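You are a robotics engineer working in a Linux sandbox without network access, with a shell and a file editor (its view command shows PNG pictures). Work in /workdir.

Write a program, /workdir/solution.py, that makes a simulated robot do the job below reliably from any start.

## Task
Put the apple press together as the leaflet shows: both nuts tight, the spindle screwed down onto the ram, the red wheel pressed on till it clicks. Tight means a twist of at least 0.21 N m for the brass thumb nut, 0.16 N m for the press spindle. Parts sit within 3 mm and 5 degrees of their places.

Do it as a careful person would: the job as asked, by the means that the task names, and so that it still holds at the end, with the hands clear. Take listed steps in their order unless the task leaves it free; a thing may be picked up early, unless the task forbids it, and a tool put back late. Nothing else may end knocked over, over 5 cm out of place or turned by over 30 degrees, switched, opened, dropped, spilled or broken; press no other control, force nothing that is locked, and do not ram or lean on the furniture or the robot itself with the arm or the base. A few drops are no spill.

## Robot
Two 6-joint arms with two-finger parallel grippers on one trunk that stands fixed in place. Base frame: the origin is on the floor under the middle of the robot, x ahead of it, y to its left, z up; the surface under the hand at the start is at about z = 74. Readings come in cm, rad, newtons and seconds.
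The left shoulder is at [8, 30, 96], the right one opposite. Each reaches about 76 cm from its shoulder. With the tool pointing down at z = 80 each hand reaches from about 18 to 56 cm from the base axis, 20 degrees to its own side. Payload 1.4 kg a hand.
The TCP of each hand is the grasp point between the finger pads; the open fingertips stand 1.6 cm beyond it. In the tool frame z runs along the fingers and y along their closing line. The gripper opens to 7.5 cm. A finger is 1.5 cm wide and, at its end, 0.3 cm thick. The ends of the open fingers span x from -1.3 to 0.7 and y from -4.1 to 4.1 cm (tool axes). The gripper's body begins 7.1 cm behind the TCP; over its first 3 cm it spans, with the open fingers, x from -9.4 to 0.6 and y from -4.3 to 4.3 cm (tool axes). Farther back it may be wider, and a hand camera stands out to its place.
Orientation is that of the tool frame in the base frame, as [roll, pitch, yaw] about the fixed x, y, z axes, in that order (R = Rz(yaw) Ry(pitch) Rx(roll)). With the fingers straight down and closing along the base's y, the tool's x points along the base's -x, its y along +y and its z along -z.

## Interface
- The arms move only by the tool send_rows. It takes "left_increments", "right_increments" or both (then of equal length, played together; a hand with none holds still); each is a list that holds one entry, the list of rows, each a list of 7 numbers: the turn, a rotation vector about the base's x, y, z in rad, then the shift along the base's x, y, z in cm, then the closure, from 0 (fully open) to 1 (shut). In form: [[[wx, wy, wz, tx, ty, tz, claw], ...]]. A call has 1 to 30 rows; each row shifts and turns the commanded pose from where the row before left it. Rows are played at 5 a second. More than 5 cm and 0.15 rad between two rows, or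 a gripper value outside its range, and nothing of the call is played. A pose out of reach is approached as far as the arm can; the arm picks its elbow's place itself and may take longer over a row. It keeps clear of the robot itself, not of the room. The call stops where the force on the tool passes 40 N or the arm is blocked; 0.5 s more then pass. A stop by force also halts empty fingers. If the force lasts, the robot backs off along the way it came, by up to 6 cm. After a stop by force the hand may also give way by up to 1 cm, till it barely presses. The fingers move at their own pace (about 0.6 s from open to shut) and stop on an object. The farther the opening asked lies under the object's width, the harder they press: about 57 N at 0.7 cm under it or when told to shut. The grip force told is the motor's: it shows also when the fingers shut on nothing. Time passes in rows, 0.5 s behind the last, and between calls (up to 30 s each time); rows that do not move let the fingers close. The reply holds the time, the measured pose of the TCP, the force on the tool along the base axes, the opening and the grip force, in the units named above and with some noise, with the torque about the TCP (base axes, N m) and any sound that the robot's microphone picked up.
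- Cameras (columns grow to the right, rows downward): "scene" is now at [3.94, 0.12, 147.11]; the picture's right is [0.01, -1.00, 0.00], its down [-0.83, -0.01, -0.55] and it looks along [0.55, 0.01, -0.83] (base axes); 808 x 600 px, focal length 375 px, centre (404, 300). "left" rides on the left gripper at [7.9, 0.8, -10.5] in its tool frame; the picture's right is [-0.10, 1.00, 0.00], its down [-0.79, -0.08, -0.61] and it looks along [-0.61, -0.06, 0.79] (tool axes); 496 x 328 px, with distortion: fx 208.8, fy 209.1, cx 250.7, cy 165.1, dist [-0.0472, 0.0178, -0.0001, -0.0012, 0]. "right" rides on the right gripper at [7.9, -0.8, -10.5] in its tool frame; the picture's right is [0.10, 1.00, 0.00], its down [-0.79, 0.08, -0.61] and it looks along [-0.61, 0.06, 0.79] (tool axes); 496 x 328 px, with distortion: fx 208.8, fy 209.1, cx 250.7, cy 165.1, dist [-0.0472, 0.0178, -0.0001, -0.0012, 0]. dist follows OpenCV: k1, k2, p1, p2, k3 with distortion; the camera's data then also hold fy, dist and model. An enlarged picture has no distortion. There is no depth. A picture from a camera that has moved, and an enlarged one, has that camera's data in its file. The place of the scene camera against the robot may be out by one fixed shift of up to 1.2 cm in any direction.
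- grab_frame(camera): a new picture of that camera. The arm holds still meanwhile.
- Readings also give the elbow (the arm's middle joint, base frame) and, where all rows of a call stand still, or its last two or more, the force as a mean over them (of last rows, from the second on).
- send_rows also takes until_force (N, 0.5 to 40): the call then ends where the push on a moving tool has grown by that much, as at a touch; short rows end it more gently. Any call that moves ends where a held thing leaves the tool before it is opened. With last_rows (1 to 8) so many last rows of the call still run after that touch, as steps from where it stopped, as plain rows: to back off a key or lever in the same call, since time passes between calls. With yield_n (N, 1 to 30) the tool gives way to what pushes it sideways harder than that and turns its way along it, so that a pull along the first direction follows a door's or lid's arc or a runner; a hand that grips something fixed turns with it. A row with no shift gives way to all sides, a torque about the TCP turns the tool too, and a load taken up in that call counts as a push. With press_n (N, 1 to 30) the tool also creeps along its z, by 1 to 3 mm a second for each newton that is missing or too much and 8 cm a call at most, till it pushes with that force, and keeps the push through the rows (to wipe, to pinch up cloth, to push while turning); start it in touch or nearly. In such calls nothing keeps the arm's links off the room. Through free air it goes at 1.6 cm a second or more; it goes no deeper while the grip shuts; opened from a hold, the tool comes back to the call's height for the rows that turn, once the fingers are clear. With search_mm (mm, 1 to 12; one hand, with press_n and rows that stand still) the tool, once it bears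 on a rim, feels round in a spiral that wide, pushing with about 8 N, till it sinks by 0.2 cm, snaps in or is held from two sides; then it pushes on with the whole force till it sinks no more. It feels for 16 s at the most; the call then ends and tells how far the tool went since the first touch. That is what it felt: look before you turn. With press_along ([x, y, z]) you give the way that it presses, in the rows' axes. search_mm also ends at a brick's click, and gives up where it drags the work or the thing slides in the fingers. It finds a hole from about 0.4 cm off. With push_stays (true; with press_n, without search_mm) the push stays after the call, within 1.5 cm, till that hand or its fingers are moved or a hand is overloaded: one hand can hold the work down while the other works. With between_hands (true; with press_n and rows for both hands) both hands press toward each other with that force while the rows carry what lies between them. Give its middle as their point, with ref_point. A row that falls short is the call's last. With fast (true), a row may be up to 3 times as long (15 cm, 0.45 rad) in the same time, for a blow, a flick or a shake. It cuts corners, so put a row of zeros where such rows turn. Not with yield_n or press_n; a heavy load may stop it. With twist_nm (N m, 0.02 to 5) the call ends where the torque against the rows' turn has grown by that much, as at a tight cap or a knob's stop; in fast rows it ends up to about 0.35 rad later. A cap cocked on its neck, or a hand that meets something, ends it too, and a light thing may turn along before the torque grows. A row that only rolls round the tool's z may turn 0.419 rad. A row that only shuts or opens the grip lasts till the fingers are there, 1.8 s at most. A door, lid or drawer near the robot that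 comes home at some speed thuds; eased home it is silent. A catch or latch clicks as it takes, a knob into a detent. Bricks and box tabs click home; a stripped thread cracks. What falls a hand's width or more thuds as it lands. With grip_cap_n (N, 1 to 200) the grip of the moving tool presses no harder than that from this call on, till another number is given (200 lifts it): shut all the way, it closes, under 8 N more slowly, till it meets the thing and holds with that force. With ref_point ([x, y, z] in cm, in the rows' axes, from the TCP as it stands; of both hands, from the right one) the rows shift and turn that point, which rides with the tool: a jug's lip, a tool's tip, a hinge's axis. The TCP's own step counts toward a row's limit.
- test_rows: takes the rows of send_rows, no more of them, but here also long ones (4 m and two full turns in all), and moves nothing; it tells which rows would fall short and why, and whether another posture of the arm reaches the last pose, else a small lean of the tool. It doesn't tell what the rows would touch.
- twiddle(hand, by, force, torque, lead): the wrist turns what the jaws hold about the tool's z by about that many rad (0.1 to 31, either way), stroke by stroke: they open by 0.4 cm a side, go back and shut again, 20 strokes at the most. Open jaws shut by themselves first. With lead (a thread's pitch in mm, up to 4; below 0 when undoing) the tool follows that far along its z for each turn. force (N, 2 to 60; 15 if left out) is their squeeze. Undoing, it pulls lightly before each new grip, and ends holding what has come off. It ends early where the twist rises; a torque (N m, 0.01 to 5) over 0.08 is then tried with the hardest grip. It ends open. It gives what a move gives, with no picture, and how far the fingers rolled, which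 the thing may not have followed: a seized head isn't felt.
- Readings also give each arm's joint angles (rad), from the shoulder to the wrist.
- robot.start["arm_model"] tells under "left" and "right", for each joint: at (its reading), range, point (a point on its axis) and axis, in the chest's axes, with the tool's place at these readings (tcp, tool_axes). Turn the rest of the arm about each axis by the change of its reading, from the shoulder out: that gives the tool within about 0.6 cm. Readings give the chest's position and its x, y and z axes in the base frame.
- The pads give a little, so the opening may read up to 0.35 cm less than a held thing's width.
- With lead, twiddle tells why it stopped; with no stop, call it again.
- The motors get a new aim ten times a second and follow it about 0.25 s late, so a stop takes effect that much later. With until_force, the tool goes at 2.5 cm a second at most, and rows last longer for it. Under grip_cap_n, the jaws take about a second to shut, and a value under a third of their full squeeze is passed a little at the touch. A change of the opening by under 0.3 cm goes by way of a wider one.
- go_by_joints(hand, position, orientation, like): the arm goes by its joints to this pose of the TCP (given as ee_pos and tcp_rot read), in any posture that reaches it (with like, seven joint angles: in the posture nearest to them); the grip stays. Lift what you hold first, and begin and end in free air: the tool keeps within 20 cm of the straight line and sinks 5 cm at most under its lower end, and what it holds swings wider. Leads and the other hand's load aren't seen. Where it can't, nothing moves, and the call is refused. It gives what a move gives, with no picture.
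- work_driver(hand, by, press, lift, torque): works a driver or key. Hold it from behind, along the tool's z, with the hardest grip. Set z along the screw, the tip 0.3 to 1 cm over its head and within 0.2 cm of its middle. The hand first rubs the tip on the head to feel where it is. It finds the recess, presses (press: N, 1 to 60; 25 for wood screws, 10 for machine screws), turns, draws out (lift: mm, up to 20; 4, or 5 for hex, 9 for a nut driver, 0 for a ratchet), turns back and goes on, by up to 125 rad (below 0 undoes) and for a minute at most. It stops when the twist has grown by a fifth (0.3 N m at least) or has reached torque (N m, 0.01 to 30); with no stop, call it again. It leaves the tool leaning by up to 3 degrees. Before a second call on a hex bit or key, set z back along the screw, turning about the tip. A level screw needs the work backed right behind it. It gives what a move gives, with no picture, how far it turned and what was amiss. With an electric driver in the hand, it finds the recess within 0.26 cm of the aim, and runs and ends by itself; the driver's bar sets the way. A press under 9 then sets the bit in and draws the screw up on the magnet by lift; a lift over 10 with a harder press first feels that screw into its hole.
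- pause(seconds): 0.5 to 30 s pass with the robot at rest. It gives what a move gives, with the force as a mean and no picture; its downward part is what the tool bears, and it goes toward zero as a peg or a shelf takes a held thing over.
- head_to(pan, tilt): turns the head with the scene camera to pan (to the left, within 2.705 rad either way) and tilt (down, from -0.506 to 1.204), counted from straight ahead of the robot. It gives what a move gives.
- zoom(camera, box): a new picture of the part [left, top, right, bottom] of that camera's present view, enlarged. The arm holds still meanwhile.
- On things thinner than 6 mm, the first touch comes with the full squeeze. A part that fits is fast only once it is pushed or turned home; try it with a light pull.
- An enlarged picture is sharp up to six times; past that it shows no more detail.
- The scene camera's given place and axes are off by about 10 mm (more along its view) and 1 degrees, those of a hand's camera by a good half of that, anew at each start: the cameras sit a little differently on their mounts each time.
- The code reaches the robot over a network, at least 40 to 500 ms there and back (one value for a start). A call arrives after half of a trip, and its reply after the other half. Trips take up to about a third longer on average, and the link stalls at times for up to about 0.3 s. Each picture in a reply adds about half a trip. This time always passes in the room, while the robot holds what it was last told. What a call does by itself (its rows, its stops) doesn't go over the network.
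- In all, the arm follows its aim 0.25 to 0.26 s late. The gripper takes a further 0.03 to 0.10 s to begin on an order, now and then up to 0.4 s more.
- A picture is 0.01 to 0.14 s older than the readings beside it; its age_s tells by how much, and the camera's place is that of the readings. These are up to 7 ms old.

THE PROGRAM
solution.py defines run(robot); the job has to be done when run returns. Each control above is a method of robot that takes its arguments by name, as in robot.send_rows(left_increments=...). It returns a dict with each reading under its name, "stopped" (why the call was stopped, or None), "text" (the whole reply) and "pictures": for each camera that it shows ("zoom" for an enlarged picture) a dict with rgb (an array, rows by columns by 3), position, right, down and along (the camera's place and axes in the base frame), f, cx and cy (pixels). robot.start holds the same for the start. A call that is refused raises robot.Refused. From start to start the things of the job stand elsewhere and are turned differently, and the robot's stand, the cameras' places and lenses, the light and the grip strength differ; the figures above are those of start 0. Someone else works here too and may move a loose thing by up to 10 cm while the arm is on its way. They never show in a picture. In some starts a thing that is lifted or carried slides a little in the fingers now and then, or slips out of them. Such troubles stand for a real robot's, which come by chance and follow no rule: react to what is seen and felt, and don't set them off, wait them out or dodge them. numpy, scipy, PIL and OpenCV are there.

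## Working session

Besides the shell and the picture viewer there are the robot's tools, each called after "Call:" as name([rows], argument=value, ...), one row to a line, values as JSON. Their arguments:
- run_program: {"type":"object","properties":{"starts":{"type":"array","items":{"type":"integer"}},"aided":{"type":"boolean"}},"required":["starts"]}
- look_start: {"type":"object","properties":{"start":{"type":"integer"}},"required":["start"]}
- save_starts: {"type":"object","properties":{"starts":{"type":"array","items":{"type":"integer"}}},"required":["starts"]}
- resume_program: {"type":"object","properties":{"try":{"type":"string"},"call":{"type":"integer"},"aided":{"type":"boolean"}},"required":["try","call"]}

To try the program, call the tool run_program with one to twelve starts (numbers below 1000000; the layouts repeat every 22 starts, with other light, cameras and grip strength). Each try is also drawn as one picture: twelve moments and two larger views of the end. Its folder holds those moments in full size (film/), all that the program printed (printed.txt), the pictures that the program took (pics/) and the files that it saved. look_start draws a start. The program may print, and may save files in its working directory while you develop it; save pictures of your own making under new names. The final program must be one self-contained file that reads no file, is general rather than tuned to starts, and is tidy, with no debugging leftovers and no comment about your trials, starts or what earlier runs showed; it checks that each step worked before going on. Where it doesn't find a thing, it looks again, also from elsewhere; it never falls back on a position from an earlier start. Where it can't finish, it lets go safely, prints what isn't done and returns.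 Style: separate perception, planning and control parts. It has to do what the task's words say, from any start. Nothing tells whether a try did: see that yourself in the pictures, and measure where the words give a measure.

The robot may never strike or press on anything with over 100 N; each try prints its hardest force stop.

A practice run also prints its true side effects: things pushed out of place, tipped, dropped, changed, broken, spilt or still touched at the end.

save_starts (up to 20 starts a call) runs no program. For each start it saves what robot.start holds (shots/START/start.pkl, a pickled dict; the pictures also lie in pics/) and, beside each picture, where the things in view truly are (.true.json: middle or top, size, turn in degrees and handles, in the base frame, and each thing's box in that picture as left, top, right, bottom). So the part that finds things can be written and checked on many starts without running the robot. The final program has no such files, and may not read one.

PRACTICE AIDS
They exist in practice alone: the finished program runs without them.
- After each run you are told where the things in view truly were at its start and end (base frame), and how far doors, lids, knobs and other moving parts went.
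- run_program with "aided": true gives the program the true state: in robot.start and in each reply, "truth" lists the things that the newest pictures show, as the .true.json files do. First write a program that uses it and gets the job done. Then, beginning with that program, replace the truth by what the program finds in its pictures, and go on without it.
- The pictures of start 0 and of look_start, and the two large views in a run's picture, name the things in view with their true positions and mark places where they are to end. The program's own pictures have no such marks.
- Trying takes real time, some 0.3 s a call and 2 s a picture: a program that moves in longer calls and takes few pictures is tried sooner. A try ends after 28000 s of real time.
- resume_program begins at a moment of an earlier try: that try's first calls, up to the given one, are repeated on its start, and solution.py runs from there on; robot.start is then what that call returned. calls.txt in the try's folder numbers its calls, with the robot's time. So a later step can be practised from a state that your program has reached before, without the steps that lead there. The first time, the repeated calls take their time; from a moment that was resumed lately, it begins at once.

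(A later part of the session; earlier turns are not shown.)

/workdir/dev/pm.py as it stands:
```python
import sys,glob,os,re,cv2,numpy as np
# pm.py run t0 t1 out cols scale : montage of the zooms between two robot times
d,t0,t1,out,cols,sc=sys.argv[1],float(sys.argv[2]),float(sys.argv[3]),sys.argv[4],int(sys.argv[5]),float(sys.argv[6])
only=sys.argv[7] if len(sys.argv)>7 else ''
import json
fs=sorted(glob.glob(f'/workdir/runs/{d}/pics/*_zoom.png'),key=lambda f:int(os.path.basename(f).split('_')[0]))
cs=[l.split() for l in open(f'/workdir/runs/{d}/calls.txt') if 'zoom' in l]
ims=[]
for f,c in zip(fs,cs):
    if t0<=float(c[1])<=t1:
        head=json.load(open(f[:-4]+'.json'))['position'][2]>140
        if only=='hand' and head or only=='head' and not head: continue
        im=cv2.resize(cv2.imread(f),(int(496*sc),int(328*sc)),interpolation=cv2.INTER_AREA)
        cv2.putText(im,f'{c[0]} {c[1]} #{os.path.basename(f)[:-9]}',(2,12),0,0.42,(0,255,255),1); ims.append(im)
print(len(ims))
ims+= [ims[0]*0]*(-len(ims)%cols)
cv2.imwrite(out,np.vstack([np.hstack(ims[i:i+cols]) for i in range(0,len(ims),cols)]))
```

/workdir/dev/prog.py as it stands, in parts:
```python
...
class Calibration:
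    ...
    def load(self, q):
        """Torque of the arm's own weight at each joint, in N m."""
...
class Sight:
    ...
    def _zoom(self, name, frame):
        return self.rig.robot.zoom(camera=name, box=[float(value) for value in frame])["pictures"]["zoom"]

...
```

```bash
cd /workdir; python3 dev/pm.py 070_start26 803 850 v/p26.png 4 0.75; python3 dev/pm.py 070_start26 930 1045 v/p26b.png 6 0.5;  awk '$2>880 && $2<1045' runs/070_start26/calls.txt | grep -v zoom | tr '\n' ';' | cut -c1-3000; cat src/87_handling.py
```

```text
20
38
533 885.7 s send_rows;534 886.5 s go_by_joints;537 888.3 s send_rows;540 891.7 s send_rows;541 894.5 s send_rows;542 897.4 s send_rows;543 899.5 s send_rows;544 900.4 s go_by_joints;545 902.0 s send_rows;546 902.9 s go_by_joints;547 906.4 s send_rows;554 912.8 s send_rows;555 913.6 s go_by_joints;558 915.4 s send_rows;561 918.9 s send_rows;562 921.8 s send_rows;563 923.9 s send_rows;564 924.8 s go_by_joints;565 926.4 s send_rows;566 927.3 s go_by_joints;567 930.7 s send_rows;574 936.1 s send_rows;575 937.0 s go_by_joints;578 938.8 s send_rows;581 941.2 s send_rows;582 944.0 s send_rows;583 946.9 s send_rows;584 949.8 s send_rows;585 950.8 s send_rows;586 952.7 s send_rows;587 959.1 s send_rows;590 960.8 s send_rows;593 964.4 s send_rows;594 967.3 s send_rows;595 970.1 s send_rows;598 973.5 s send_rows;599 976.4 s send_rows;600 977.2 s send_rows;601 978.3 s send_rows;602 980.0 s send_rows;605 987.4 s send_rows;606 989.1 s send_rows;613 997.8 s send_rows;614 998.6 s go_by_joints;617 1000.5 s send_rows;620 1003.1 s send_rows;621 1004.2 s send_rows;622 1006.1 s send_rows;623 1013.0 s send_rows;624 1015.2 s send_rows;625 1017.5 s send_rows;626 1020.3 s send_rows;627 1023.2 s send_rows;628 1026.0 s send_rows;633 1028.3 s go_by_joints;634 1029.3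 s go_by_joints;635 1034.3 s send_rows;636 1035.2 s go_by_joints;637 1036.0 s go_by_joints;638 1036.9 s go_by_joints;639 1037.8 s go_by_joints;640 1041.9 s send_rows;


# =============================================================================
# Control: picking up, lining up and letting go
# =============================================================================

class Unseen(Setback):
    """The fingers hold something, but the cameras do not find it there."""


def spread_about(body, point, turn, shift):
    """Covariance of a body that may turn about a point of its parent's frame, and shift."""
    lever = np.eye(6)
    lever[3:, :3] = np.cross(np.eye(3), body.local[:3, 3] - point).T
    return lever @ spread(turn, shift) @ lever.T


def between_pads(in_hand, grasp):
    """The pads centre a part between them and align it; the rest of its pose stays as it was."""
    off = step_between(pose(PINCH), in_hand @ grasp.tool @ pose(PINCH)) * (0, 1, 0, 1, 0, 1)
    return stepped(pose(PINCH), off) @ pose(-PINCH) @ inv(grasp.tool)


class Handler:
    """Handles single parts, watching with the hand camera and the head camera."""

    TRIALS = ((0, 0), (-0.14, 0), (0, 0), (0.14, 0), (-0.26, 0.06), (0.26, -0.06), (-0.06, -0.14), (0.06, 0.14))
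    SNAP_PUSHES = (3, 5, 8, 12, 16)

    def __init__(self, mover):
        self.mover, self.sight, self.rig, self.world = mover, mover.sight, mover.rig, mover.world

    def look(self, arm, part, also=(), border=2.0, **options):
        """Fit the hand and a part to both cameras' views of that part and of some more points."""
        points = np.vstack([corners_of(part), *also])
        views = [self.sight.hand_view(arm, points, border), self.sight.head_view(points, border)]
        landmarks = [other for other in self.world.obstacles(part) if other.kind != "leaflet"
                     and np.linalg.norm(other.position[:2] - part.position[:2]) < 22]
        return self.sight.fix(arm, views, landmarks, [part], **options).good

    def check(self, arm, stopped=None):
        """Make sure that the fingers still hold what they held, and that the last move was not stopped."""
        part = arm.held
        if part is not None and arm.width < arm.hold_width - min(0.15 + 0.12 * arm.hold_width, 0.5):
            if arm.width > 0.15:
                arm.hold_width = arm.width
                raise Setback(f"the {part.kind} is slipping in the fingers")
            self.world.parts.remove(part)
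            arm.held = None
            raise Setback(f"the {part.kind} slipped out of the fingers")
        if stopped:
            raise Setback(f"the {arm.name} arm was stopped: {stopped}")

    def reach(self, arm, target, within=0.15, shift=1.0):
        """Bring the fingertips to their place along a straight line, by the readings alone."""
        trim = np.zeros(6)
        for attempt in range(5):
            wanting = arm.error(target, PINCH)
            miss = max(np.linalg.norm(wanting[3:]), 8 * np.linalg.norm(wanting[:3]))
            if miss < within + 0.02 * attempt:
                break
            if miss > 0.7 and attempt < 2:
                self.check(arm, arm.slide_to(target, shift))
            else:
                goal = arm.angles_for(target)
                self.check(arm, arm.settle_to(goal + arm.resting(goal) + trim))
                trim += np.clip(0.45 * (goal - arm.q), -0.3 * DEG, 0.3 * DEG)

    # -- picking up and letting go --------------------------------------------

    def _close_in(self, arm, part, tool, way, width):
        """Come down over a part along a way, finding the part anew at each point of it."""
        self.mover.go(arm, shifted(part.pose @ tool, way[-1]), width)
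        arm.anchor()
        for offset in way[::-1]:
            self.reach(arm, shifted(part.pose @ tool, offset), 0.8, 2.0)
            if part.kind == "nut" and part.tumbles and self.sight.lies_otherwise(part, self.sight.hand_view(arm, corners_of(part), 2.5)):
                raise Setback(f"the {part.kind} lies otherwise than it seemed")
            part.cov = resting_spread(part, 0.1, 1.5) if part.kind == "stave" else resting_spread(part, 0.4, 3)
            if not self.look(arm, part):
                self.world.parts.remove(part)
                raise Setback(f"the {part.kind} is not where it was")
        self.reach(arm, shifted(part.pose @ tool, way[0]), 0.3)

    def pick(self, move):
        """Take a part from where it rests and lift it."""
        arm, part, grasp, way = move.arm, move.part, move.grasp, move.get.way
        part.local = move.get.where
        self._close_in(arm, part, grasp.tool, way, grasp.width + move.source.room)
        self.reach(arm, part.pose @ grasp.tool, 0.17, 0.7)
        in_hand = inv(arm.pose) @ part.pose
        arm.shut(grasp.width)
        print('   closed',arm.width,grasp.width)
        if not -0.2 < grasp.width - arm.width < 0.25 + 0.12 * grasp.width:
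            arm.set_width(grasp.width + move.source.room)
            raise Setback(f"the fingers did not close on the {part.kind}")
        self._take(arm, part, grasp, in_hand)
        for _ in range(2):
            self.check(arm, arm.slide(way[0], 0.7))
            print('   lifted',part.position[2]-move.get.where[2,3])
            if part.position[2] > move.get.where[2, 3] + way[0][2] / 2:
                return
        raise Setback(f"the {part.kind} does not come up")

    @staticmethod
    def _take(arm, part, grasp, in_hand):
        part.parent, part.local, part.askew = arm.hand, between_pads(in_hand, grasp), False
        part.cov = spread_about(part, PINCH, (1, 2.5, 1), (0.2, 0.06, 0.2))
        arm.held, arm.grasp, arm.hold_width, arm.hold_seen = part, grasp, arm.width, (part.local, part.cov)

    def release(self, arm, rise):
        """Let go, opening as far as there is room, and rise clear."""
        part = arm.held
        part.attach(None)
        arm.held = None
        arm.relax()
        way_up = arm.angles_for(np.array([shifted(arm.pose, Z * height) for height in (0, rise / 2)]))
        rooms = [room for room in (2.4, 1.6, 1.1, 0.7)
                 if Space(arm, self.world.obstacles(part), arm.grasp.width + room).gaps(way_up, 1).min() > 0.2]
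        arm.set_width(arm.grasp.width + max(rooms, default=0.45))
        self.check(arm, arm.slide(rise * Z, 0.8))

    def back_off(self, arm):
        """After a setback: rise clear of the work. A part that is stuck fast is let go where it is."""
        arm.anchor()
        self.check(arm)
        for _ in range(3):
            if self.mover.space(arm).gaps(arm.q[None])[0] > 1.5:
                return
            height = arm.pose[2, 3]
            self.check(arm, arm.rise(3.5))
            if arm.held is not None and arm.pose[2, 3] < height + 0.8:
                arm.held.askew = True
                self.release(arm, 4)

    # -- lining up and fitting ------------------------------------------------

    def watch(self, arm, goal):
        """See how the held part lies in the hand and against its goal; what this view leaves open stays as seen on the way."""
        part, (local, cov) = arm.held, arm.hold_seen
        self.check(arm)
        before = part, local, cov + spread_about(part, PINCH, (0.5, 0.8, 0.5), 0.08)
        for turn, shift in (((0.7, 4, 0.7), (0.5, 0.06, 0.5)), ((2, 15, 2), (1.0, 0.1, 1.0))):
            part.local = between_pads(part.local, arm.grasp)
            part.cov = spread_about(part, PINCH, turn, shift)
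            if self.look(arm, part, [goal[:3, 3]], before=before):
                return
        raise Unseen(f"the {part.kind} is not seen in the hand")

    @staticmethod
    def offset(arm, goal):
        """The turn and shift that the held part still needs to reach a goal."""
        return step_between(arm.held.pose, goal)

    def bring(self, arm, where, within=0.3, shift=1.0):
        self.reach(arm, where @ inv(arm.held.local), within, shift)

    def carry(self, arm, put):
        """Carry the held part along a station's way, looking at each point of it."""
        self.mover.go(arm, shifted(put.where, put.way[-1]) @ inv(arm.held.local))
        for offset in put.way[:0:-1]:
            self.bring(arm, shifted(put.where, offset), 0.6)
            self.watch(arm, shifted(put.where, put.way[0]))
            arm.hold_seen = arm.held.local, arm.held.cov
            self._check_room(arm, [shifted(put.where, offset) for offset in (put.way[0], put.early * Z)])

    def _check_room(self, arm, wheres):
        """Make sure that the hand can bring its part to some poses, the way the part now lies in it."""
        qs, margins = arm.calibration.inverse(np.array(wheres) @ inv(arm.held.local))
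        print('   room',margins,Space(arm, self.world.obstacles(), arm.width).gaps(qs, 0.25))
        if margins.min() < -0.03 or Space(arm, self.world.obstacles(), arm.width).gaps(qs, 0.25).min() < -0.25:
            raise Setback(f"the {arm.held.kind} has shifted too far in the fingers")

    @staticmethod
    def drift(arm):
        """How the held part moves for each cm that the shoulder alone lowers it."""
        motion = arm.slopes(arm.q, arm.held.local[:3, 3])[3:, 1]
        return motion / -motion[2]

    def wanting(self, arm, entry):
        """The turn and the sideways shift by which the shoulder alone would miss the entry."""
        step = self.offset(arm, entry)
        step[3:] += self.drift(arm) * step[5]
        return step

    def line_up(self, arm, entry, station, tries=5):
        """With the wrist alone, bring the held part where the shoulder would lower it onto the entry.

        Gives the number of corrections made.
        """
        weights = np.array([1 / (3 * DEG), 1 / (3 * DEG), 2 / station.turn, 50, 50, 1.5])
        trim = np.zeros(6)
        for attempt in range(tries):
            wanting = self.wanting(arm, entry)
            if np.linalg.norm(wanting[3:5]) < station.within and abs(wanting[2]) < station.turn:
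                return attempt
            slopes = arm.slopes(arm.q, arm.held.local[:3, 3])[:, 3:]
            slopes[3:5] += np.outer(self.drift(arm)[:2], slopes[5])
            goal = arm.read + np.append(np.zeros(3), np.linalg.lstsq(slopes * weights[:, None], wanting * weights, rcond=None)[0])
            self.check(arm, arm.shake_to(goal + arm.resting(goal) + trim))
            trim[3:] += (goal - arm.read)[3:] / (attempt + 1.5)
        return tries

    def hover(self, arm, entry, station, height=0.8):
        """Hold the part just above an entry, lined up with it as the cameras tell."""
        for _ in range(3):
            self.bring(arm, shifted(entry, -height * self.drift(arm)), 0.3)
            self.watch(arm, entry)
            wanting = self.wanting(arm, entry)
            if np.linalg.norm(wanting[3:5]) < 0.4 and np.linalg.norm(wanting[:3]) < 2 * DEG and self.offset(arm, entry)[5] < -0.3:
                break
        if self.line_up(arm, entry, station):
            self.watch(arm, entry)
            self.line_up(arm, entry, station)

    def dip(self, arm, depth):
        """Lower the held part by the shoulder alone."""
        shoulder = np.eye(6)[1]
        change = shoulder * depth / -arm.slopes(arm.q, arm.held.local[:3, 3])[5, 1]
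        aim = arm.read + arm.resting(arm.q) + shoulder * arm.FRICTION
        self.check(arm, arm.play([aim + change * share for share in np.linspace(0, 1, int(depth / 0.3) + 2)]))

    def snap(self, arm, goal):
        """Push the held part straight down, harder and harder; gives whether it was heard to snap home."""
        q, point = arm.angles_for(shifted(goal, 0.4 * Z) @ inv(arm.held.local)) - arm.q + arm.read, arm.held.local[:3, 3]
        for push in self.SNAP_PUSHES:
            if self.rig.snapped or push > 8 and self.offset(arm, goal)[5] < -0.7:
                break
            self.check(arm, arm.play([q + arm.resting(q) + arm.yielding(q, -push * Z, point)] * 3))
            print('   push',push,self.offset(arm,goal)[3:],self.rig.snapped)
        self.check(arm, arm.relax())
        return self.rig.snapped

    def enter(self, arm, station, put):
        """Get the held part into its place; where it lands on the rim, try again a little to one side."""
        outward = unit((arm.held.position - arm.camera.position) * (1, 1, 0))
        for along, across in self.TRIALS:
            entry = shifted(put.where, station.depth * Z + along * outward + across * np.cross(Z, outward))
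            self.hover(arm, entry, station)
            print('   before dip',self.wanting(arm,entry)[3:5],self.offset(arm,entry)[:3]/DEG,'h %.2f'%-self.offset(arm,entry)[5])
            if np.linalg.norm(self.wanting(arm, entry)[3:5]) > 0.3 or self.offset(arm, entry)[5] > -0.1:
                continue
            self.rig.snapped = False
            self.dip(arm, 1.6 - self.offset(arm, entry)[5])
            print('   after dip',self.offset(arm,entry)[3:],self.offset(arm,entry)[:3]/DEG)
            if self.snap(arm, put.where) if station.snaps \
                    else self.offset(arm, entry)[5] > 0.45 and self.lower(arm, shifted(put.where, max(put.early, station.drop) * Z)):
                return
        raise Setback(f"the {arm.held.kind} does not go into its place")

    def lower(self, arm, where):
        """Lower the held part; where it sticks, shake it and push a little harder. Gives whether it got there."""
        for beyond in (0.3, 1.2) if self.offset(arm, where)[5] < 0.05 else ():
            self.check(arm, arm.slide_to(shifted(where, -beyond * Z) @ inv(arm.held.local), 0.5))
            print('   lowered',self.offset(arm,where)[3:],self.offset(arm,where)[:3]/DEG)
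            if self.offset(arm, where)[5] < -0.5:
                self.check(arm, arm.shake_to(arm.aim))
            if self.offset(arm, where)[5] > -0.25 or np.linalg.norm(self.offset(arm, where)[3:5]) > 0.6:
                break
        return self.offset(arm, where)[5] > -0.5

    def place(self, arm, station, put):
        """Put the held part down at a station, and see how it has come to rest."""
        part, goal = arm.held, put.where
        self.carry(arm, put)
        if station.depth:
            self.enter(arm, station, put)
        else:
            self.bring(arm, shifted(goal, 1.5 * Z))
            with contextlib.suppress(Unseen):
                self.watch(arm, goal)
            self.lower(arm, goal)
        self.release(arm, 5 if part.kind == "stave" else 4)
        self._inspect(arm, part, shifted(goal, station.thread.travel * Z) if station.thread else goal)

    def put_away(self, arm, station, put):
        """Set the held part down after a setback; if the cameras do not find it in the hand, open just above its place."""
        try:
            self.place(arm, station, put)
        except Unseen:
            part = arm.held
            self.bring(arm, shifted(put.where, 0.4 * Z))
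            self.release(arm, 5)
            self.world.parts.remove(part)

    def let_down(self, arm):
        """With no way to set the held part down properly: bring it low over the nearest bare spot, as it hangs, and let go."""
        part, space = arm.held, self.mover.space(arm)
        height = -(space.outline.points @ arm.pose[2, :3] - space.outline.radii).min() + 0.6
        spots = self.world.floor[self.world.on_floor(self.world.floor, 5)][::3]
        tools = np.array([turned(pose(spot + height * Z, arm.pose[:3, :3]), Z * turn * DEG, spot)
                          for spot in spots for turn in range(-90, 91, 45)])
        qs, margins = arm.calibration.inverse(tools)
        tools = tools[margins > 0.05][space.gaps(qs[margins > 0.05], 1) > 1.2] if np.any(margins > 0.05) else []
        if not len(tools):
            raise Setback(f"no place to set the {part.kind} down")
        tool = tools[np.linalg.norm(tools[:, :3, 3] - arm.pose[:3, 3], axis=1).argmin()]
        self.mover.go(arm, shifted(tool, 3 * Z))
        self.reach(arm, tool, 0.3, 0.7)
        self.release(arm, 5)
        self.world.parts.remove(part)

    def rake(self, arm, stroke, put):
        """Push a low part along the table with the held stave."""
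        above = shifted(put.where, stroke.LIFT * Z)
        self.mover.go(arm, above @ inv(arm.held.local))
        self.bring(arm, above, 0.5)
        self.watch(arm, put.where)
        self.bring(arm, above, 0.3)
        self.bring(arm, put.where, 0.25, 0.7)
        self.check(arm, arm.slide_to(shifted(put.where, stroke.push) @ inv(arm.held.local), 0.5))
        stroke.part.local = shifted(stroke.part.pose, stroke.shift)
        self.check(arm, arm.slide(stroke.LIFT * Z - 0.5 * unit(stroke.push)))

    def _inspect(self, arm, part, goal):
        """Find a part that has just been let go: at its goal, looking twice if it seems askew, or where the fingers had it."""
        at_goal, as_held = (goal, spread((1.5, 1.5, 2), (0.15, 0.15, 0.6))), (part.local, spread(4, (0.4, 0.4, 1)))
        for attempt, (part.local, part.cov) in enumerate((at_goal, at_goal, as_held)):
            if self.look(arm, part, ends=part.ends()):
                print('   INSPECT',part.kind,step_between(goal,part.pose)[:3]/DEG,step_between(goal,part.pose)[3:])
                part.found_near(goal)
                if attempt or not part.askew:
                    return
        self.world.parts.remove(part)
        raise Setback(f"the {part.kind} is not where it was put")
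```

View /workdir/v/p26.png

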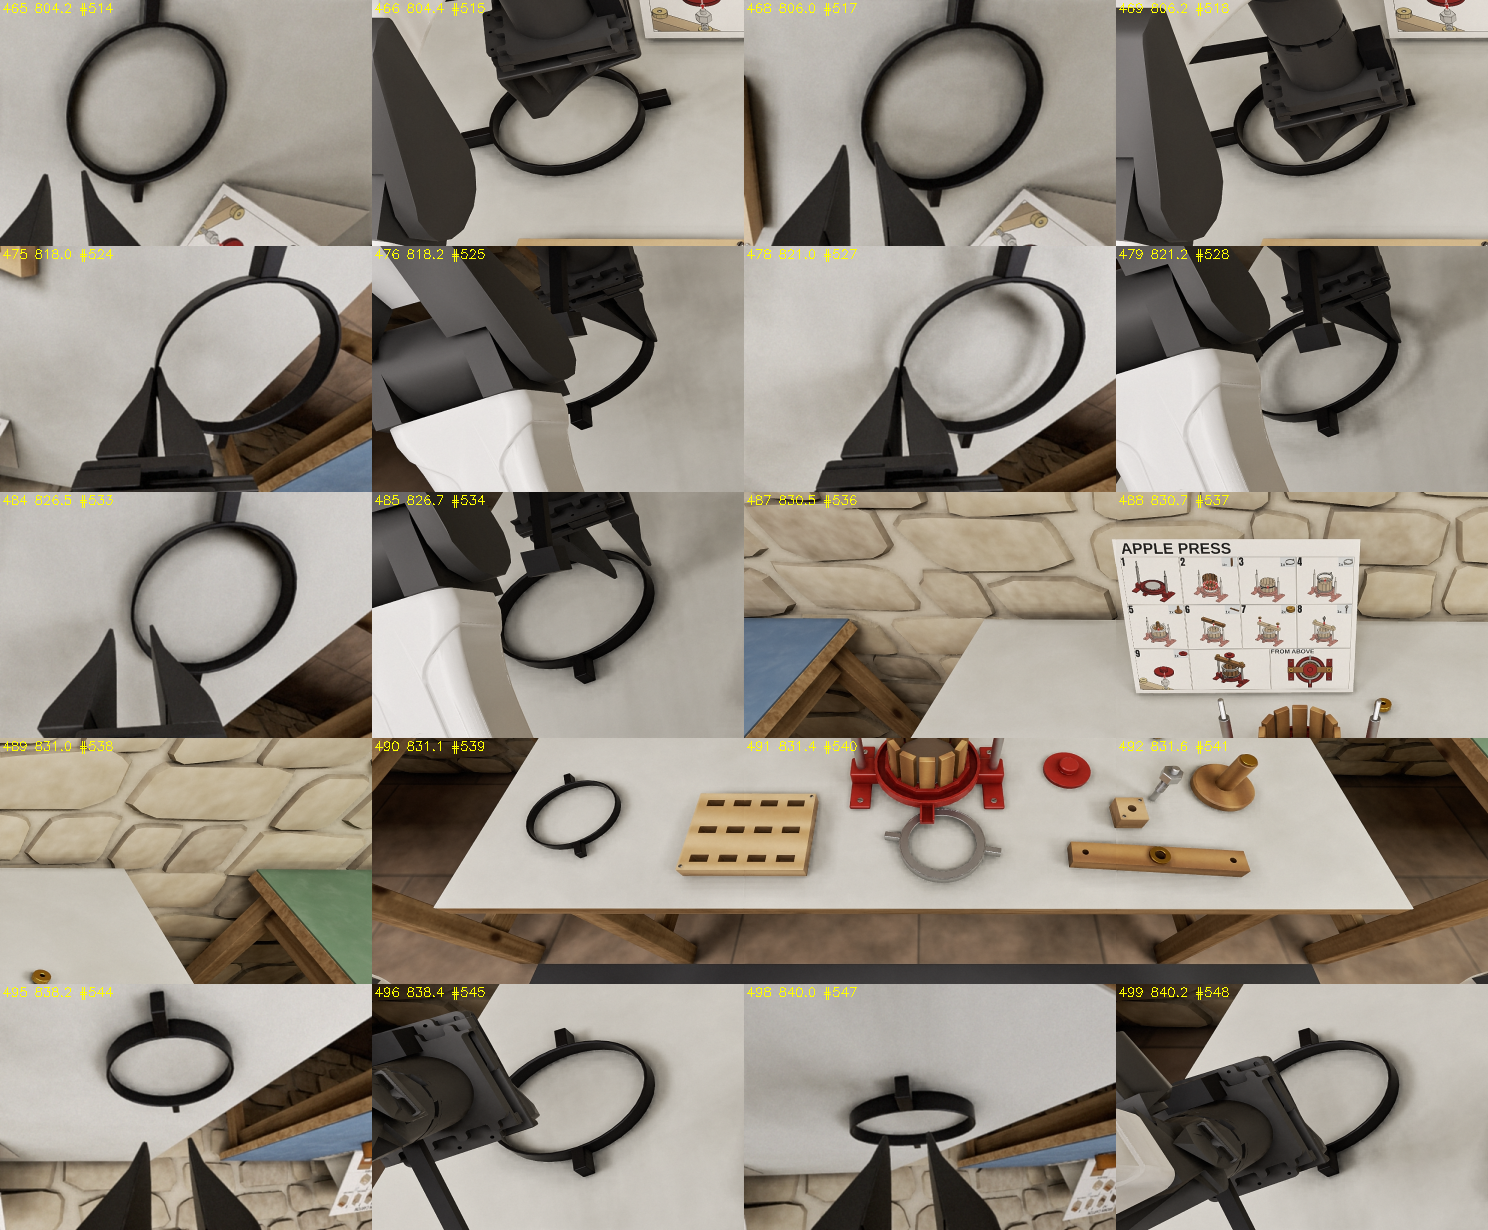

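```bash
cd /workdir; for k in 544 547; do python3 -c "
import json;d=json.load(open('runs/070_start26/pics/${k}_zoom.json'));print(d)"; done; cat src/82_grasps.py src/83_planner.py; sed -n 100,150p src/50_models.py
```

```text
{'position': [23.61, 47.02, 88.01], 'right': [-0.4311, 0.902, 0.0226], 'down': [0.0894, 0.0178, 0.9959], 'along': [0.8978, 0.4314, -0.0883], 'f': 293.1, 'cx': 233.0, 'cy': 239.2, 'age_s': 0.035}
{'position': [23.2, 47.03, 81.84], 'right': [-0.438, 0.8986, 0.0248], 'down': [0.0914, 0.0171, 0.9957], 'along': [0.8943, 0.4384, -0.0896], 'f': 281.9, 'cx': 226.5, 'cy': 229.9, 'age_s': 0.036}


# =============================================================================
# Planning: grasps
# =============================================================================


class Grasp:
    """A pose of the tool in a part's frame: the fingertips meet at a point, leaning about their closing line.

    For a part that lies on its side, the whole hand is rolled about the part's x.
    """

    def __init__(self, point, azimuth, lean, width, merit=0.0, roll=0):
        closing = heading(azimuth * DEG)
        approach = rot(closing * lean * DEG) @ -Z
        rotation = rot(X * roll * DEG) @ np.column_stack([np.cross(closing, approach), closing, approach])
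        self.tool = pose(np.asarray(point) - rotation @ PINCH, rotation)
        self.lean, self.width, self.merit = lean, width, merit

    def clears_table(self, wheres):
        """Whether the gripper stays above the table with the part in one of some poses."""
        outline = gripper_outline(1, self.width)
        return np.max(np.min(carry(wheres @ self.tool, outline.points)[..., 2] - outline.radii, 1)) > TABLE_TOP - 0.2


def tool_rotation(azimuth, lean, roll=0.0):
    """The tool pointing down, leaning outward along an azimuth."""
    return rot(Z * azimuth) @ rot(Y * (np.pi - lean)) @ rot(Z * roll)


def stave_grasps():
    for depth, merit in ((0.25, -0.6), (0.6, -0.25), (1.1, -0.1), (1.8, 0), (3.2, 0)):
        for lean in range(-80, 41, 10):
            point = (STAVE_LENGTH - depth) * Z
            yield Grasp(point, 90, lean, 2.4, merit - 0.004 * abs(lean))
            for aside in (0, -0.6 * np.sign(lean)) if abs(lean) > 15 else (0,):
                yield Grasp(point + aside * -Y, 0, lean, 1.0, merit - 0.004 * abs(lean) - 0.1 * abs(aside))
            if lean <= -40 and depth > 0.5:
                yield Grasp(point - 0.25 * X, 90, lean, 2.4, merit - 0.004 * abs(lean) - 0.3)


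def hoop_grasps(wall, wall_merit):
    for lean, azimuth in itertools.product(range(-55, 31, 5), (90, 270)):
        for out, height, merit in ((7.7, 0.7, 0), (8.1, 0.8, -0.1), (8.4, 1.1, -0.4)):
            yield Grasp((out, 0, height), azimuth, lean, 0.96, merit)
    for azimuth in range(30, 151, 15):
        for lean, flip in itertools.product(range(-50, 31, 10), (0, 180)):
            yield Grasp((6.61 - wall / 2) * heading(azimuth * DEG) + 0.75 * Z, azimuth + flip, lean, wall, wall_merit)


def beam_grasps():
    for along, lean in itertools.product((-7, -4, 0, 4, 7), range(-60, 31, 5)):
        yield Grasp((along, 0, 1.2), 90, lean, 3.6, -0.07 * abs(along))
    for azimuth, lean in itertools.product(range(-30, 31, 10), range(0, 66, 8)):
        yield Grasp((0, 0, 3.25), azimuth, -lean, 2.96, -2.4 - 0.006 * abs(azimuth))
    for along, lean in itertools.product((-7, 0, 7), range(120, 211, 10)):
        yield Grasp((along, 0, 1.2), 90, lean, 3.6, -0.6)
    for along, lean, roll in itertools.product((-6, -3, 3, 6), range(-60, 31, 10), (-90, 90)):
        yield Grasp((along, -0.7 * np.sign(roll), BEAM_HEIGHT / 2), 90, lean, BEAM_HEIGHT, -2.6 - 0.07 * abs(along), roll)


def round_grasps(width, heights, azimuth=0):
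    for (height, merit), lean in itertools.product(heights, [*range(-79, 21, 3), -51, -53, -54]):
        yield Grasp((0, 0, height), azimuth, lean, width, merit - 0.003 * abs(lean))


def fallen_grasps(width, height, merit, azimuths=(0,)):
    """Grasps from the side or from below, which a part only offers where it has fallen over."""
    for azimuth, lean in itertools.product(azimuths, [*range(24, 141, 4), *range(-140, -80, 4)]):
        yield Grasp((0, 0, height), azimuth, lean, width, merit)


GRASPS = {
    "stave": list(stave_grasps()),
    "black hoop": list(hoop_grasps(0.26, -0.3)),
    "flanged hoop": list(hoop_grasps(1.41, -0.8)),
    "ram": [*round_grasps(2.96, [(7.6, 0), (8.4, -0.1), (5.5, -0.1)]), *fallen_grasps(2.96, 6.0, -0.6)],
    "beam": list(beam_grasps()),
    "nut": [*round_grasps(3.08, [(1.1, 0), (1.4, -0.3)]), *fallen_grasps(3.08, 0.9, -0.6)],
    "spindle": [*round_grasps(3.18, [(8.0, 0)]), *round_grasps(3.18, [(8.0, -0.1)], 30),
                *fallen_grasps(3.18, 8.0, -0.6, (0, 30)), *fallen_grasps(1.36, 5.6, -1.2, (0, 30))],
    "wheel": list(round_grasps(3.18, [(1.6, 0), (1.95, -0.2)])),
}
TURNING_GRASPS = {"nut": [Grasp(1.3 * Z, 0, -lean, 3.08, -0.003 * lean) for lean in (35, 45, 55, 65)],
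                  "spindle": [Grasp(8.1 * Z, 30, -lean, 3.2, -0.003 * lean) for lean in (40, 50, 60, 70)]}


def symmetries(kind, where, step=10 * DEG):
    """The turns that leave a thing in some pose looking the same; a fallen stave may also be taken by its other end."""
    turns = np.array([upright(0, 0, 0, yaw) for yaw in np.arange(0, 359 * DEG, PERIODS[kind] or step)])
    fallen = kind == "stave" and tilt_of(where) > 0.8
    return np.vstack([turns, pose(STAVE_LENGTH * Z, rot(X * np.pi)) @ turns]) if fallen else turns


class Station:
    """Where a part is picked up or put down, and the ways there: offsets of the part, from the last to the first.

    The fingers need some room beyond the part's width. The part may be let go
    early, by some cm above its place, at some cost. Where it goes into or onto
    something, it enters at some depth above, within some tolerance sideways.
    """

    TURNS = {"stave": 0.6 * DEG, "beam": 0.4 * DEG, "black hoop": 1.5 * DEG, "flanged hoop": 1.5 * DEG}

    def __init__(self, kind, where, ways, room, early=((0.0, 0.0),), depth=0.0, within=0.07):
        self.kind, self.where, self.ways, self.room, self.early = kind, where, ways, room, early
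        self.depth, self.within, self.turn = depth, within, self.TURNS.get(kind, 10 * DEG)
        self.thread, self.snaps, self.drop = None, False, 0.0


class Stroke(Station):
    """Where a stave, held upright with its foot near the table, begins to rake a low round part along a bearing."""

    FOOT_HEIGHTS = {"nut": 0.55, "wheel": 1.35}
    BEHIND, GAP, LIFT = 2.1, 0.8, 3.0

    def __init__(self, part, bearing, length):
        self.part, self.shift, self.push = part, length * heading(bearing), (length + self.GAP) * heading(bearing)
        start = np.append(part.position[:2], TABLE_TOP + self.FOOT_HEIGHTS[part.kind]) - (self.BEHIND + self.GAP) * heading(bearing)
        way = [self.push / 2, self.push, self.push + self.LIFT * Z, self.LIFT * Z]
        super().__init__("stave", upright(*start, bearing), [way], 0.0)

    def is_clear(self, obstacles):
        """Whether the stave and the part that it pushes meet nothing."""
        shares = np.linspace(0, 1, 6)
        stave = np.array([shifted(self.where, share * self.push) for share in shares])
        part = np.array([shifted(self.part.pose, share * self.shift) for share in shares])
        return clearance(obstacles, carry(stave, part_outline("stave").points), 0).min() > 0.3 \
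            and clearance(obstacles, carry(part, part_outline(self.part.kind).points), 0)[1:].min() > 0.2


class Choice:
    """The best way to use one grasp at one station."""

    def __init__(self, rating, where, way, early):
        self.rating, self.where, self.way, self.early = rating, where, way, early


class Transfer:
    """One arm takes a part from where it is to a station."""

    def __init__(self, arm, part, grasp, source, get, station, put):
        self.arm, self.part, self.grasp = arm, part, grasp
        self.source, self.get, self.station, self.put = source, get, station, put
        self.rating = grasp.merit + get.rating + put.rating


class Sweep:
    """One arm turns a part by some angle with each stroke, beginning with the grasp at a pose."""

    ROOM = 2.0

    def __init__(self, rating, arm, grasp, where, angle):
        self.rating, self.arm, self.grasp, self.where, self.angle = rating, arm, grasp, where, angle


def resting_place(kind, where):
    """The station of a part that rests, or is to rest, on the table or in the rack."""
    if kind == "stave":
        in_rack = where[2, 3] > TABLE_TOP + 0.3 and tilt_of(where) < 0.5
        return Station(kind, where, [[5 * Z]], 1.2, depth=in_rack * (RACK_TOP - RACK_SLOTS[0][2]))
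    return Station(kind, where, [[4 * Z] if kind in ("ram", "spindle") else [4 * Z, 10 * Z]], 1.6)


# =============================================================================
# Planning: which arm takes which part where, and with which grasp
# =============================================================================

def best_of(moves):
    return max((move for move in moves if move is not None), key=lambda move: move.rating, default=None)


def favourites(choices, wheres, count=14):
    """The better half of the choices that also serve on the table in one of some poses, thinned out evenly."""
    ranked = sorted((grasp for grasp in choices if grasp.clears_table(wheres)), key=lambda grasp: -choices[grasp].rating - grasp.merit)
    ranked = ranked[:max(count, len(ranked) // 2)]
    return {grasp: choices[grasp] for grasp in ranked[::max(len(ranked) // count, 1)]}


class Planner:
    """Rates grasps by reach and room: 0 is at ease, -2 is awkward."""

    OTHER_WAY, REGRASP, AWKWARD = 0.5, 0.8, -2.3

    def __init__(self, rig, world):
        self.rig, self.world = rig, world
        self.eye = np.array(rig.robot.start["pictures"]["scene"]["position"])
        self.failed = []

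    def _distrust(self, arm, grasp):
        """What a grasp loses for being like those that have failed."""
        return 0.4 * sum(arm is its_arm and grasp.width == its.width and abs(grasp.lean - its.lean) <= 10 for its_arm, its in self.failed)

    @staticmethod
    def _reach(arm, tools, offsets):
        """Joint angles for tool poses at some offsets, and the poses' ratings for reach alone."""
        qs, margins = arm.calibration.inverse(np.array([pose(offset) @ tools for offset in offsets]))
        margin = margins.min(0)
        rating = -1.2 * ramp(margin, 0.25, 0) ** 2 - 0.05 * np.sum(qs[0, ..., 4:] ** 2, -1)
        return qs, np.where(margin > 0.015, rating, -np.inf)

    def _rate(self, space, tools, offsets, ratings):
        """Lowers the ratings of tool poses that lack room or reach at some offsets, to -inf for impossible ones."""
        qs, reach = self._reach(space.arm, tools, offsets)
        gap = np.where(np.isfinite(reach + ratings), np.inf, -1.0)
        for q in qs:
            alive = np.flatnonzero(gap > 0.05)
            if len(alive):
                gap[alive] = np.minimum(gap[alive], space.gaps(q[alive], floor=0.25))
        room = -1.5 * ramp(gap, 0.6, 0) ** 2 - 0.3 * ramp(gap, 2, 0)
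        return np.where(gap > 0.05, np.minimum(reach + room, ratings), -np.inf)

    def _blindness(self, space, grasps, wheres):
        """What each grasp loses, at each pose of a stave about to enter, because the cameras would miss its foot."""
        arm, foot = space.arm, apply(wheres[0], SHAPES["stave"][0].corners[::2])
        tools = (wheres @ np.array([grasp.tool for grasp in grasps])[:, None]).reshape(-1, 4, 4)
        links, radii = link_spheres(arm, arm.calibration.inverse(tools)[0])
        centres = np.concatenate([links, carry(tools, space.outline.points)], 1) - self.eye
        apart = np.sum(centres ** 2, -1, keepdims=True) - (centres @ unit(foot - self.eye).T) ** 2
        hidden = np.any(apart < np.append(radii, space.outline.radii)[:, None] ** 2, 1).mean(1).reshape(len(grasps), -1)
        seen = np.array([apply(inv(grasp.tool @ arm.camera.local), np.zeros(3)) for grasp in grasps])
        out_of_frame = ramp(arm.camera.centre[1] + arm.camera.f * seen[:, 1:2] / seen[:, 2:], 15, 0)
        level = ramp(np.abs([[grasp.lean] for grasp in grasps]), 40, 60)
        return hidden * (0.35 + 0.75 * level) + 0.25 * out_of_frame

    @staticmethod
    def _screened(space, tools):
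        """What each tool pose loses because something stands between the hand's camera and the fingertips."""
        sight_line = np.linspace(space.arm.camera.local[:3, 3], PINCH, 14)[:-2]
        return 0.7 * (clearance(space.obstacles, carry(tools, sight_line), 0, 0.5) < 0.3)

    def choices(self, arm, kind, station, obstacles, grasps=None):
        """For each grasp that serves at a station: the best of the part's symmetric poses."""
        grasps = GRASPS[kind] if grasps is None else grasps
        wheres = station.where @ symmetries(kind, station.where)
        found = {}
        for width in {grasp.width for grasp in grasps}:
            alike = [grasp for grasp in grasps if grasp.width == width]
            tools = (wheres @ np.array([grasp.tool for grasp in alike])[:, None]).reshape(-1, 4, 4)
            space = Space(arm, obstacles, width + station.room)
            ways = np.array([self._rate(space, tools, way, np.zeros(len(tools))) - self.OTHER_WAY * number
                             for number, way in enumerate(station.ways)])
            if kind == "stave" and isinstance(station, Seat):
                ways -= self._blindness(space, alike, pose(station.depth * Z) @ wheres).ravel()
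            elif kind == "stave" and station.depth:
                ways -= self._screened(space, pose((station.depth + 0.8) * Z) @ tools)
            for early, cost in station.early:
                ratings = self._rate(space, tools, [early * Z], ways.max(0)).reshape(len(alike), -1) - cost
                for grasp, row, best_ways in zip(alike, ratings, ways.argmax(0).reshape(ratings.shape)):
                    k, rating = row.argmax(), row.max() - self._distrust(arm, grasp) / 2
                    if rating > (found[grasp].rating if grasp in found else -np.inf):
                        found[grasp] = Choice(rating, wheres[k], station.ways[best_ways[k]], early)
        return found

    def ease(self, kind, station, obstacles, grasps=None):
        """The best rating that any arm gets at a station; grasps may be given for each arm."""
        return max((choice.rating + grasp.merit for arm in self.rig.arms
                    for grasp, choice in self.choices(arm, kind, station, obstacles, grasps and grasps[arm]).items()), default=-9)

    def direct(self, parts, station):
        """The best way to take one of some like parts to a station in one go, or None."""
        moves = []
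        for arm in self.rig.arms:
            nearest = sorted(parts, key=lambda part: np.linalg.norm(part.position[:2] - arm.chain.origin[:2]))
            puts = self.choices(arm, parts[0].kind, station, self.world.obstacles(nearest[0]))
            for part in nearest[:5] if puts else ():
                source = resting_place(part.kind, part.pose)
                gets = self.choices(arm, part.kind, source, self.world.obstacles(part), list(puts))
                moves += [Transfer(arm, part, grasp, source, get, station, puts[grasp]) for grasp, get in gets.items()]
        return best_of(moves)

    def by_way_of(self, wheres, part, seat, later=()):
        """The best way to set a part down in one of some poses, from where it can go on to its seat, or None.

        Later bodies will stand in the way by the time that it goes on.
        """
        kind, source, now = part.kind, resting_place(part.kind, part.pose), self.world.obstacles(part)
        sample = wheres[0] @ symmetries(kind, wheres[0], 90 * DEG)
        gets = {arm: favourites(self.choices(arm, kind, source, now), sample) for arm in self.rig.arms}
        puts = {arm: favourites(self.choices(arm, kind, seat, now + list(later)), sample) for arm in self.rig.arms}
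        room = self._room(kind, wheres, now)
        detour = np.linalg.norm(wheres[:, :2, 3] - part.position[:2], axis=1) \
            + 2 * np.linalg.norm(wheres[:, :2, 3] - seat.where[:2, 3], axis=1)
        bonus = np.where(room > 2.5, 0.03 * room, -np.inf) - 0.003 * detour
        hope = self._hope(kind, wheres, gets) + np.maximum(self._hope(kind, wheres, puts), -6) + bonus
        moves = []
        for k in [k for k in np.argsort(-hope)[:24] if np.isfinite(hope[k]) and any(puts.values())]:
            station = resting_place(kind, wheres[k])
            move = best_of(Transfer(arm, part, grasp, source, gets[arm][grasp], station, put) for arm in self.rig.arms
                           for grasp, put in self.choices(arm, kind, station, now, list(gets[arm])).items())
            if move is not None:
                onward = [get.rating + grasp.merit + puts[arm][grasp].rating for arm in self.rig.arms
                          for grasp, get in self.choices(arm, kind, station, now + list(later), list(puts[arm])).items()]
                move.rating = 0.6 * move.rating + max(onward, default=-6) + bonus[k] - self.REGRASP
                moves.append(move)
        return best_of(moves)

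    @staticmethod
    def _room(kind, wheres, obstacles):
        """The free room round a part in each of some resting poses; a slot in the rack counts as roomy."""
        room = clearance(obstacles, carry(wheres, part_outline(kind).points[::3]), 0, 12)
        return np.where((wheres[:, 2, 3] > TABLE_TOP + 0.3) & (wheres[:, 2, 2] > 0.99), 12, room)

    def refuge(self, arm):
        """A station and a choice for setting down what an arm holds, just as it lies in the hand; None if there is none."""
        kind, obstacles, grasp = arm.held.kind, self.world.obstacles(), copy.copy(arm.grasp)
        grasp.tool = inv(arm.held.local)
        for needed, rest in itertools.product((2.5, 0.8), rests_of(kind)):
            wheres = self.world.resting_poses(kind, rest)
            room = self._room(kind, wheres, obstacles)
            hope = self._hope(kind, wheres, {arm: {grasp: Choice(0, None, None, 0)}}) + np.where(room > needed, 0.03 * room, -np.inf) \
                - 0.004 * np.linalg.norm(wheres[:, :2, 3] - arm.pose[:2, 3], axis=1)
            for k in [k for k in np.argsort(-hope)[:60] if np.isfinite(hope[k])]:
                station = resting_place(kind, wheres[k])
                for choice in self.choices(arm, kind, station, obstacles, [grasp]).values():
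                    return station, choice
        return None

    def _hope(self, kind, wheres, choices):
        """For each pose of a part, the best rating that some grasps might get there if nothing were in the way."""
        hope = np.full(len(wheres), -np.inf)
        turns = symmetries(kind, wheres[0], (30 if is_level(wheres[0]) else 90) * DEG)
        for arm, own in choices.items():
            for grasp, choice in own.items():
                usable = turns[[grasp.clears_table(wheres[:1] @ turn) for turn in turns]]
                if len(usable):
                    reach = self._reach(arm, wheres[:, None] @ usable @ grasp.tool, [0 * Z, 8 * Z])[1].max(1)
                    hope = np.maximum(hope, reach + choice.rating + grasp.merit)
        return hope

    def next_move(self, parts, seat):
        """The best next move toward a seat with one of some like parts, or None. A fallen one may first be laid otherwise."""
        kind, move = seat.kind, self.direct(parts, seat)
        if move is None or move.rating < self.AWKWARD:
            move = best_of([move] + [self.by_way_of(self.world.resting_poses(kind), part, seat) for part in parts[:2]])
        if move is None and tilt_of(parts[0].pose) > 0.2:
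            move = best_of(self.by_way_of(self.world.resting_poses(kind, rest), parts[0], seat)
                           for rest in FALLEN[kind] if abs(rest[2, 2]) < 0.5)
        return move

    def rake(self, part):
        """If a low part cannot well be taken where it is: the best next move toward raking it out with a stave, or None."""
        obstacles, staves = self.world.obstacles(part), self.world.loose("stave")
        fixed = [body for body in obstacles if body.fitted]
        if part.kind not in Stroke.FOOT_HEIGHTS or not staves or self.ease(part.kind, resting_place(part.kind, part.pose), fixed) > -1.4:
            return None
        ratings = {}
        for stroke in [Stroke(part, bearing * DEG, length) for bearing in range(0, 360, 15) for length in (5, 8)]:
            end = shifted(part.pose, stroke.shift)
            if stroke.is_clear(obstacles) and self.world.on_floor(end[None, :3, 3], 3)[0]:
                then = self.ease(part.kind, resting_place(part.kind, end), fixed)
                if then > -1.0:
                    ratings[stroke] = then + self.ease("stave", stroke, obstacles) - 0.02 * np.linalg.norm(stroke.shift)
        return self.next_move(staves, max(ratings, key=ratings.get)) if ratings else None

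    def blocker(self, parts, seat):
        """The loose part that most hinders filling a seat, if there is one."""
        def ease(*except_for):
            obstacles = self.world.obstacles(*parts, *except_for)
            return self.ease(seat.kind, seat, obstacles) \
                + max(self.ease(seat.kind, resting_place(seat.kind, part.pose), obstacles) for part in parts[:2])

        spots = np.array([seat.where[:2, 3]] + [part.position[:2] for part in parts[:2]])
        near = [other for other in self.world.obstacles(*parts) if not other.fitted and other.kind != "stave"
                and np.linalg.norm(spots - other.position[:2], axis=1).min() < 28]
        needed = ease() + 0.7
        gains = {other: ease(other) for other in near}
        return max((other for other in near if gains[other] > needed), key=gains.get, default=None)

    def shut_in(self, part, later):
        """Whether a part would be much harder to take once some later bodies stand in the press."""
        source, now = resting_place(part.kind, part.pose), self.world.obstacles(part)
        then = self.ease(part.kind, source, now + later)
        return then < -0.9 and self.ease(part.kind, source, now) > then + 0.3

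    def aside(self, part, seat, later):
        """The best way to set a part down where it is out of the way of the work, or None."""
        wheres = self.world.resting_poses(part.kind)
        offsets = wheres[:, :2, 3] - self.world.one("press").position[:2]
        apart = np.linalg.norm(wheres[:, :2, 3] - part.position[:2], axis=1) > 10
        return self.by_way_of(wheres[apart & (offsets[:, 1] < -23)], part, seat, later)

    def sweep(self, part, seat):
        """The best way to turn a part clockwise on its seat, stroke by stroke, or None."""
        step, count = 4 * DEG, 90
        wheres = np.array([seat.where @ upright(0, 0, 0, -k * step) for k in range(count)])
        sweeps = []
        for arm, grasp in itertools.product(self.rig.arms, TURNING_GRASPS[part.kind]):
            space = Space(arm, self.world.obstacles(part), grasp.width + Sweep.ROOM)
            ratings = np.tile(self._rate(space, wheres @ grasp.tool, [0 * Z, (seat.thread.travel + 1) * Z], np.zeros(count)), 2)
            for first, length in itertools.product(range(count), range(8, 40)):
                rating = 0.07 * length + ratings[first:first + length + 1].min() + grasp.merit
                if np.isfinite(rating):
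                    sweeps.append(Sweep(rating, arm, grasp, wheres[first], length * step))
        return best_of(sweeps)

    def stave_order(self, seats, staves):
        """The order in which to fill the pockets: the one that can best be filled last is taken out first."""
        fixed = [body for body in self.world.obstacles() if body.fitted]
        usable = {}
        for arm in self.rig.arms:
            nearest = min(staves, key=lambda stave: np.linalg.norm(stave.position - arm.chain.origin))
            usable[arm] = list(self.choices(arm, "stave", resting_place("stave", nearest.pose), fixed)) or None
        stand_ins = {seat: Part("stave", seat.where) for seat in seats}
        order = []
        while stand_ins:
            order.insert(0, max(stand_ins, key=lambda seat: self.ease(
                "stave", seat, fixed + [part for other, part in stand_ins.items() if other is not seat], usable)))
            del stand_ins[order[0]]
        return order
# Cross-sections of a finger: z, inner y, outer y, front x inside and outside, back x.
FINGER = np.array([(1.5, 0.0, 0.288, 0.7, 0.74, -0.49), (-1.0, 0.057, 0.75, 0.91, 0.65, -2.68),
                   (-5.47, 0.38, 2.547, 0.894, 0.69, -6.85), (-6.32, 0.514, 2.35, 0.62, 0.75, -8.7)])
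ROLL_AXIS = -4.4
CAMERA_BOX = np.array([9.05, 0.9, -11.95])


def finger_solids(sign):
    sections = [[(front, sign * inner, z), (edge, sign * outer, z), (back, sign * inner, z), (back + 0.03, sign * outer * 0.97, z)]
                for z, inner, outer, front, edge, back in FINGER]
    return [Hull(ROBOT, a + b) for a, b in zip(sections, sections[1:])]


def carriage_solids(sign, in_front):
    slide = (-1.75, 0.62) if in_front else (-9.4, -7.0)
    return [box(ROBOT, (-8.7, 0.62), (sign * 0.5, sign * 2.35), (-7.5, -6.32)),
            box(ROBOT, slide, (-sign * 3.48, sign * 0.5), (-7.5, -6.32))]


def palm_solids(side):
    return [box(ROBOT, (-9.3, 0.3), (-4.15, 4.15), (-9.0, -7.4)), Tube(ROBOT, 2.85, -19, -9, at=pose((ROLL_AXIS, 0, 0))),
            box(ROBOT, (-9.45, -6.9), (-1.45, 1.45), (-12, -9)),
            Tube(ROBOT, 1.6, -1.6, 1.6, at=pose(CAMERA_BOX * (1, side, 1))),
            rod(np.array([-1, 0.2 * side, -12]), CAMERA_BOX * (1, side, 1), 0.7)]


# The robot's own plate, shoulder columns and mast, with the margin that it keeps from them.
TRUNK = Body("trunk", [box(ROBOT, (-20, 17), (-46, 46), (79, 87.5)), Tube(ROBOT, 5, 87, 140),
                       *[Tube(ROBOT, 7, 87, 102, at=pose((5.5, side * 30, 0))) for side in (-1, 1)]])


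class Outline:
    """Spheres that stand for a moving thing in clearance checks."""

    def __init__(self, spheres):
        spheres = np.array(spheres, float).reshape(-1, 4)
        self.points, self.radii = spheres[:, :3], spheres[:, 3]

    def __add__(self, other):
        return Outline(np.column_stack([np.vstack([self.points, other.points]), np.append(self.radii, other.radii)]))

    def moved(self, where):
        return Outline(np.column_stack([apply(where, self.points), self.radii]))


def string_of(a, b, radius, spacing):
    """Spheres in a row from a to b."""
    count = int(np.ceil(np.linalg.norm(np.subtract(b, a)) / spacing)) + 1
    return [(*point, radius) for point in np.linspace(a, b, count)]
```

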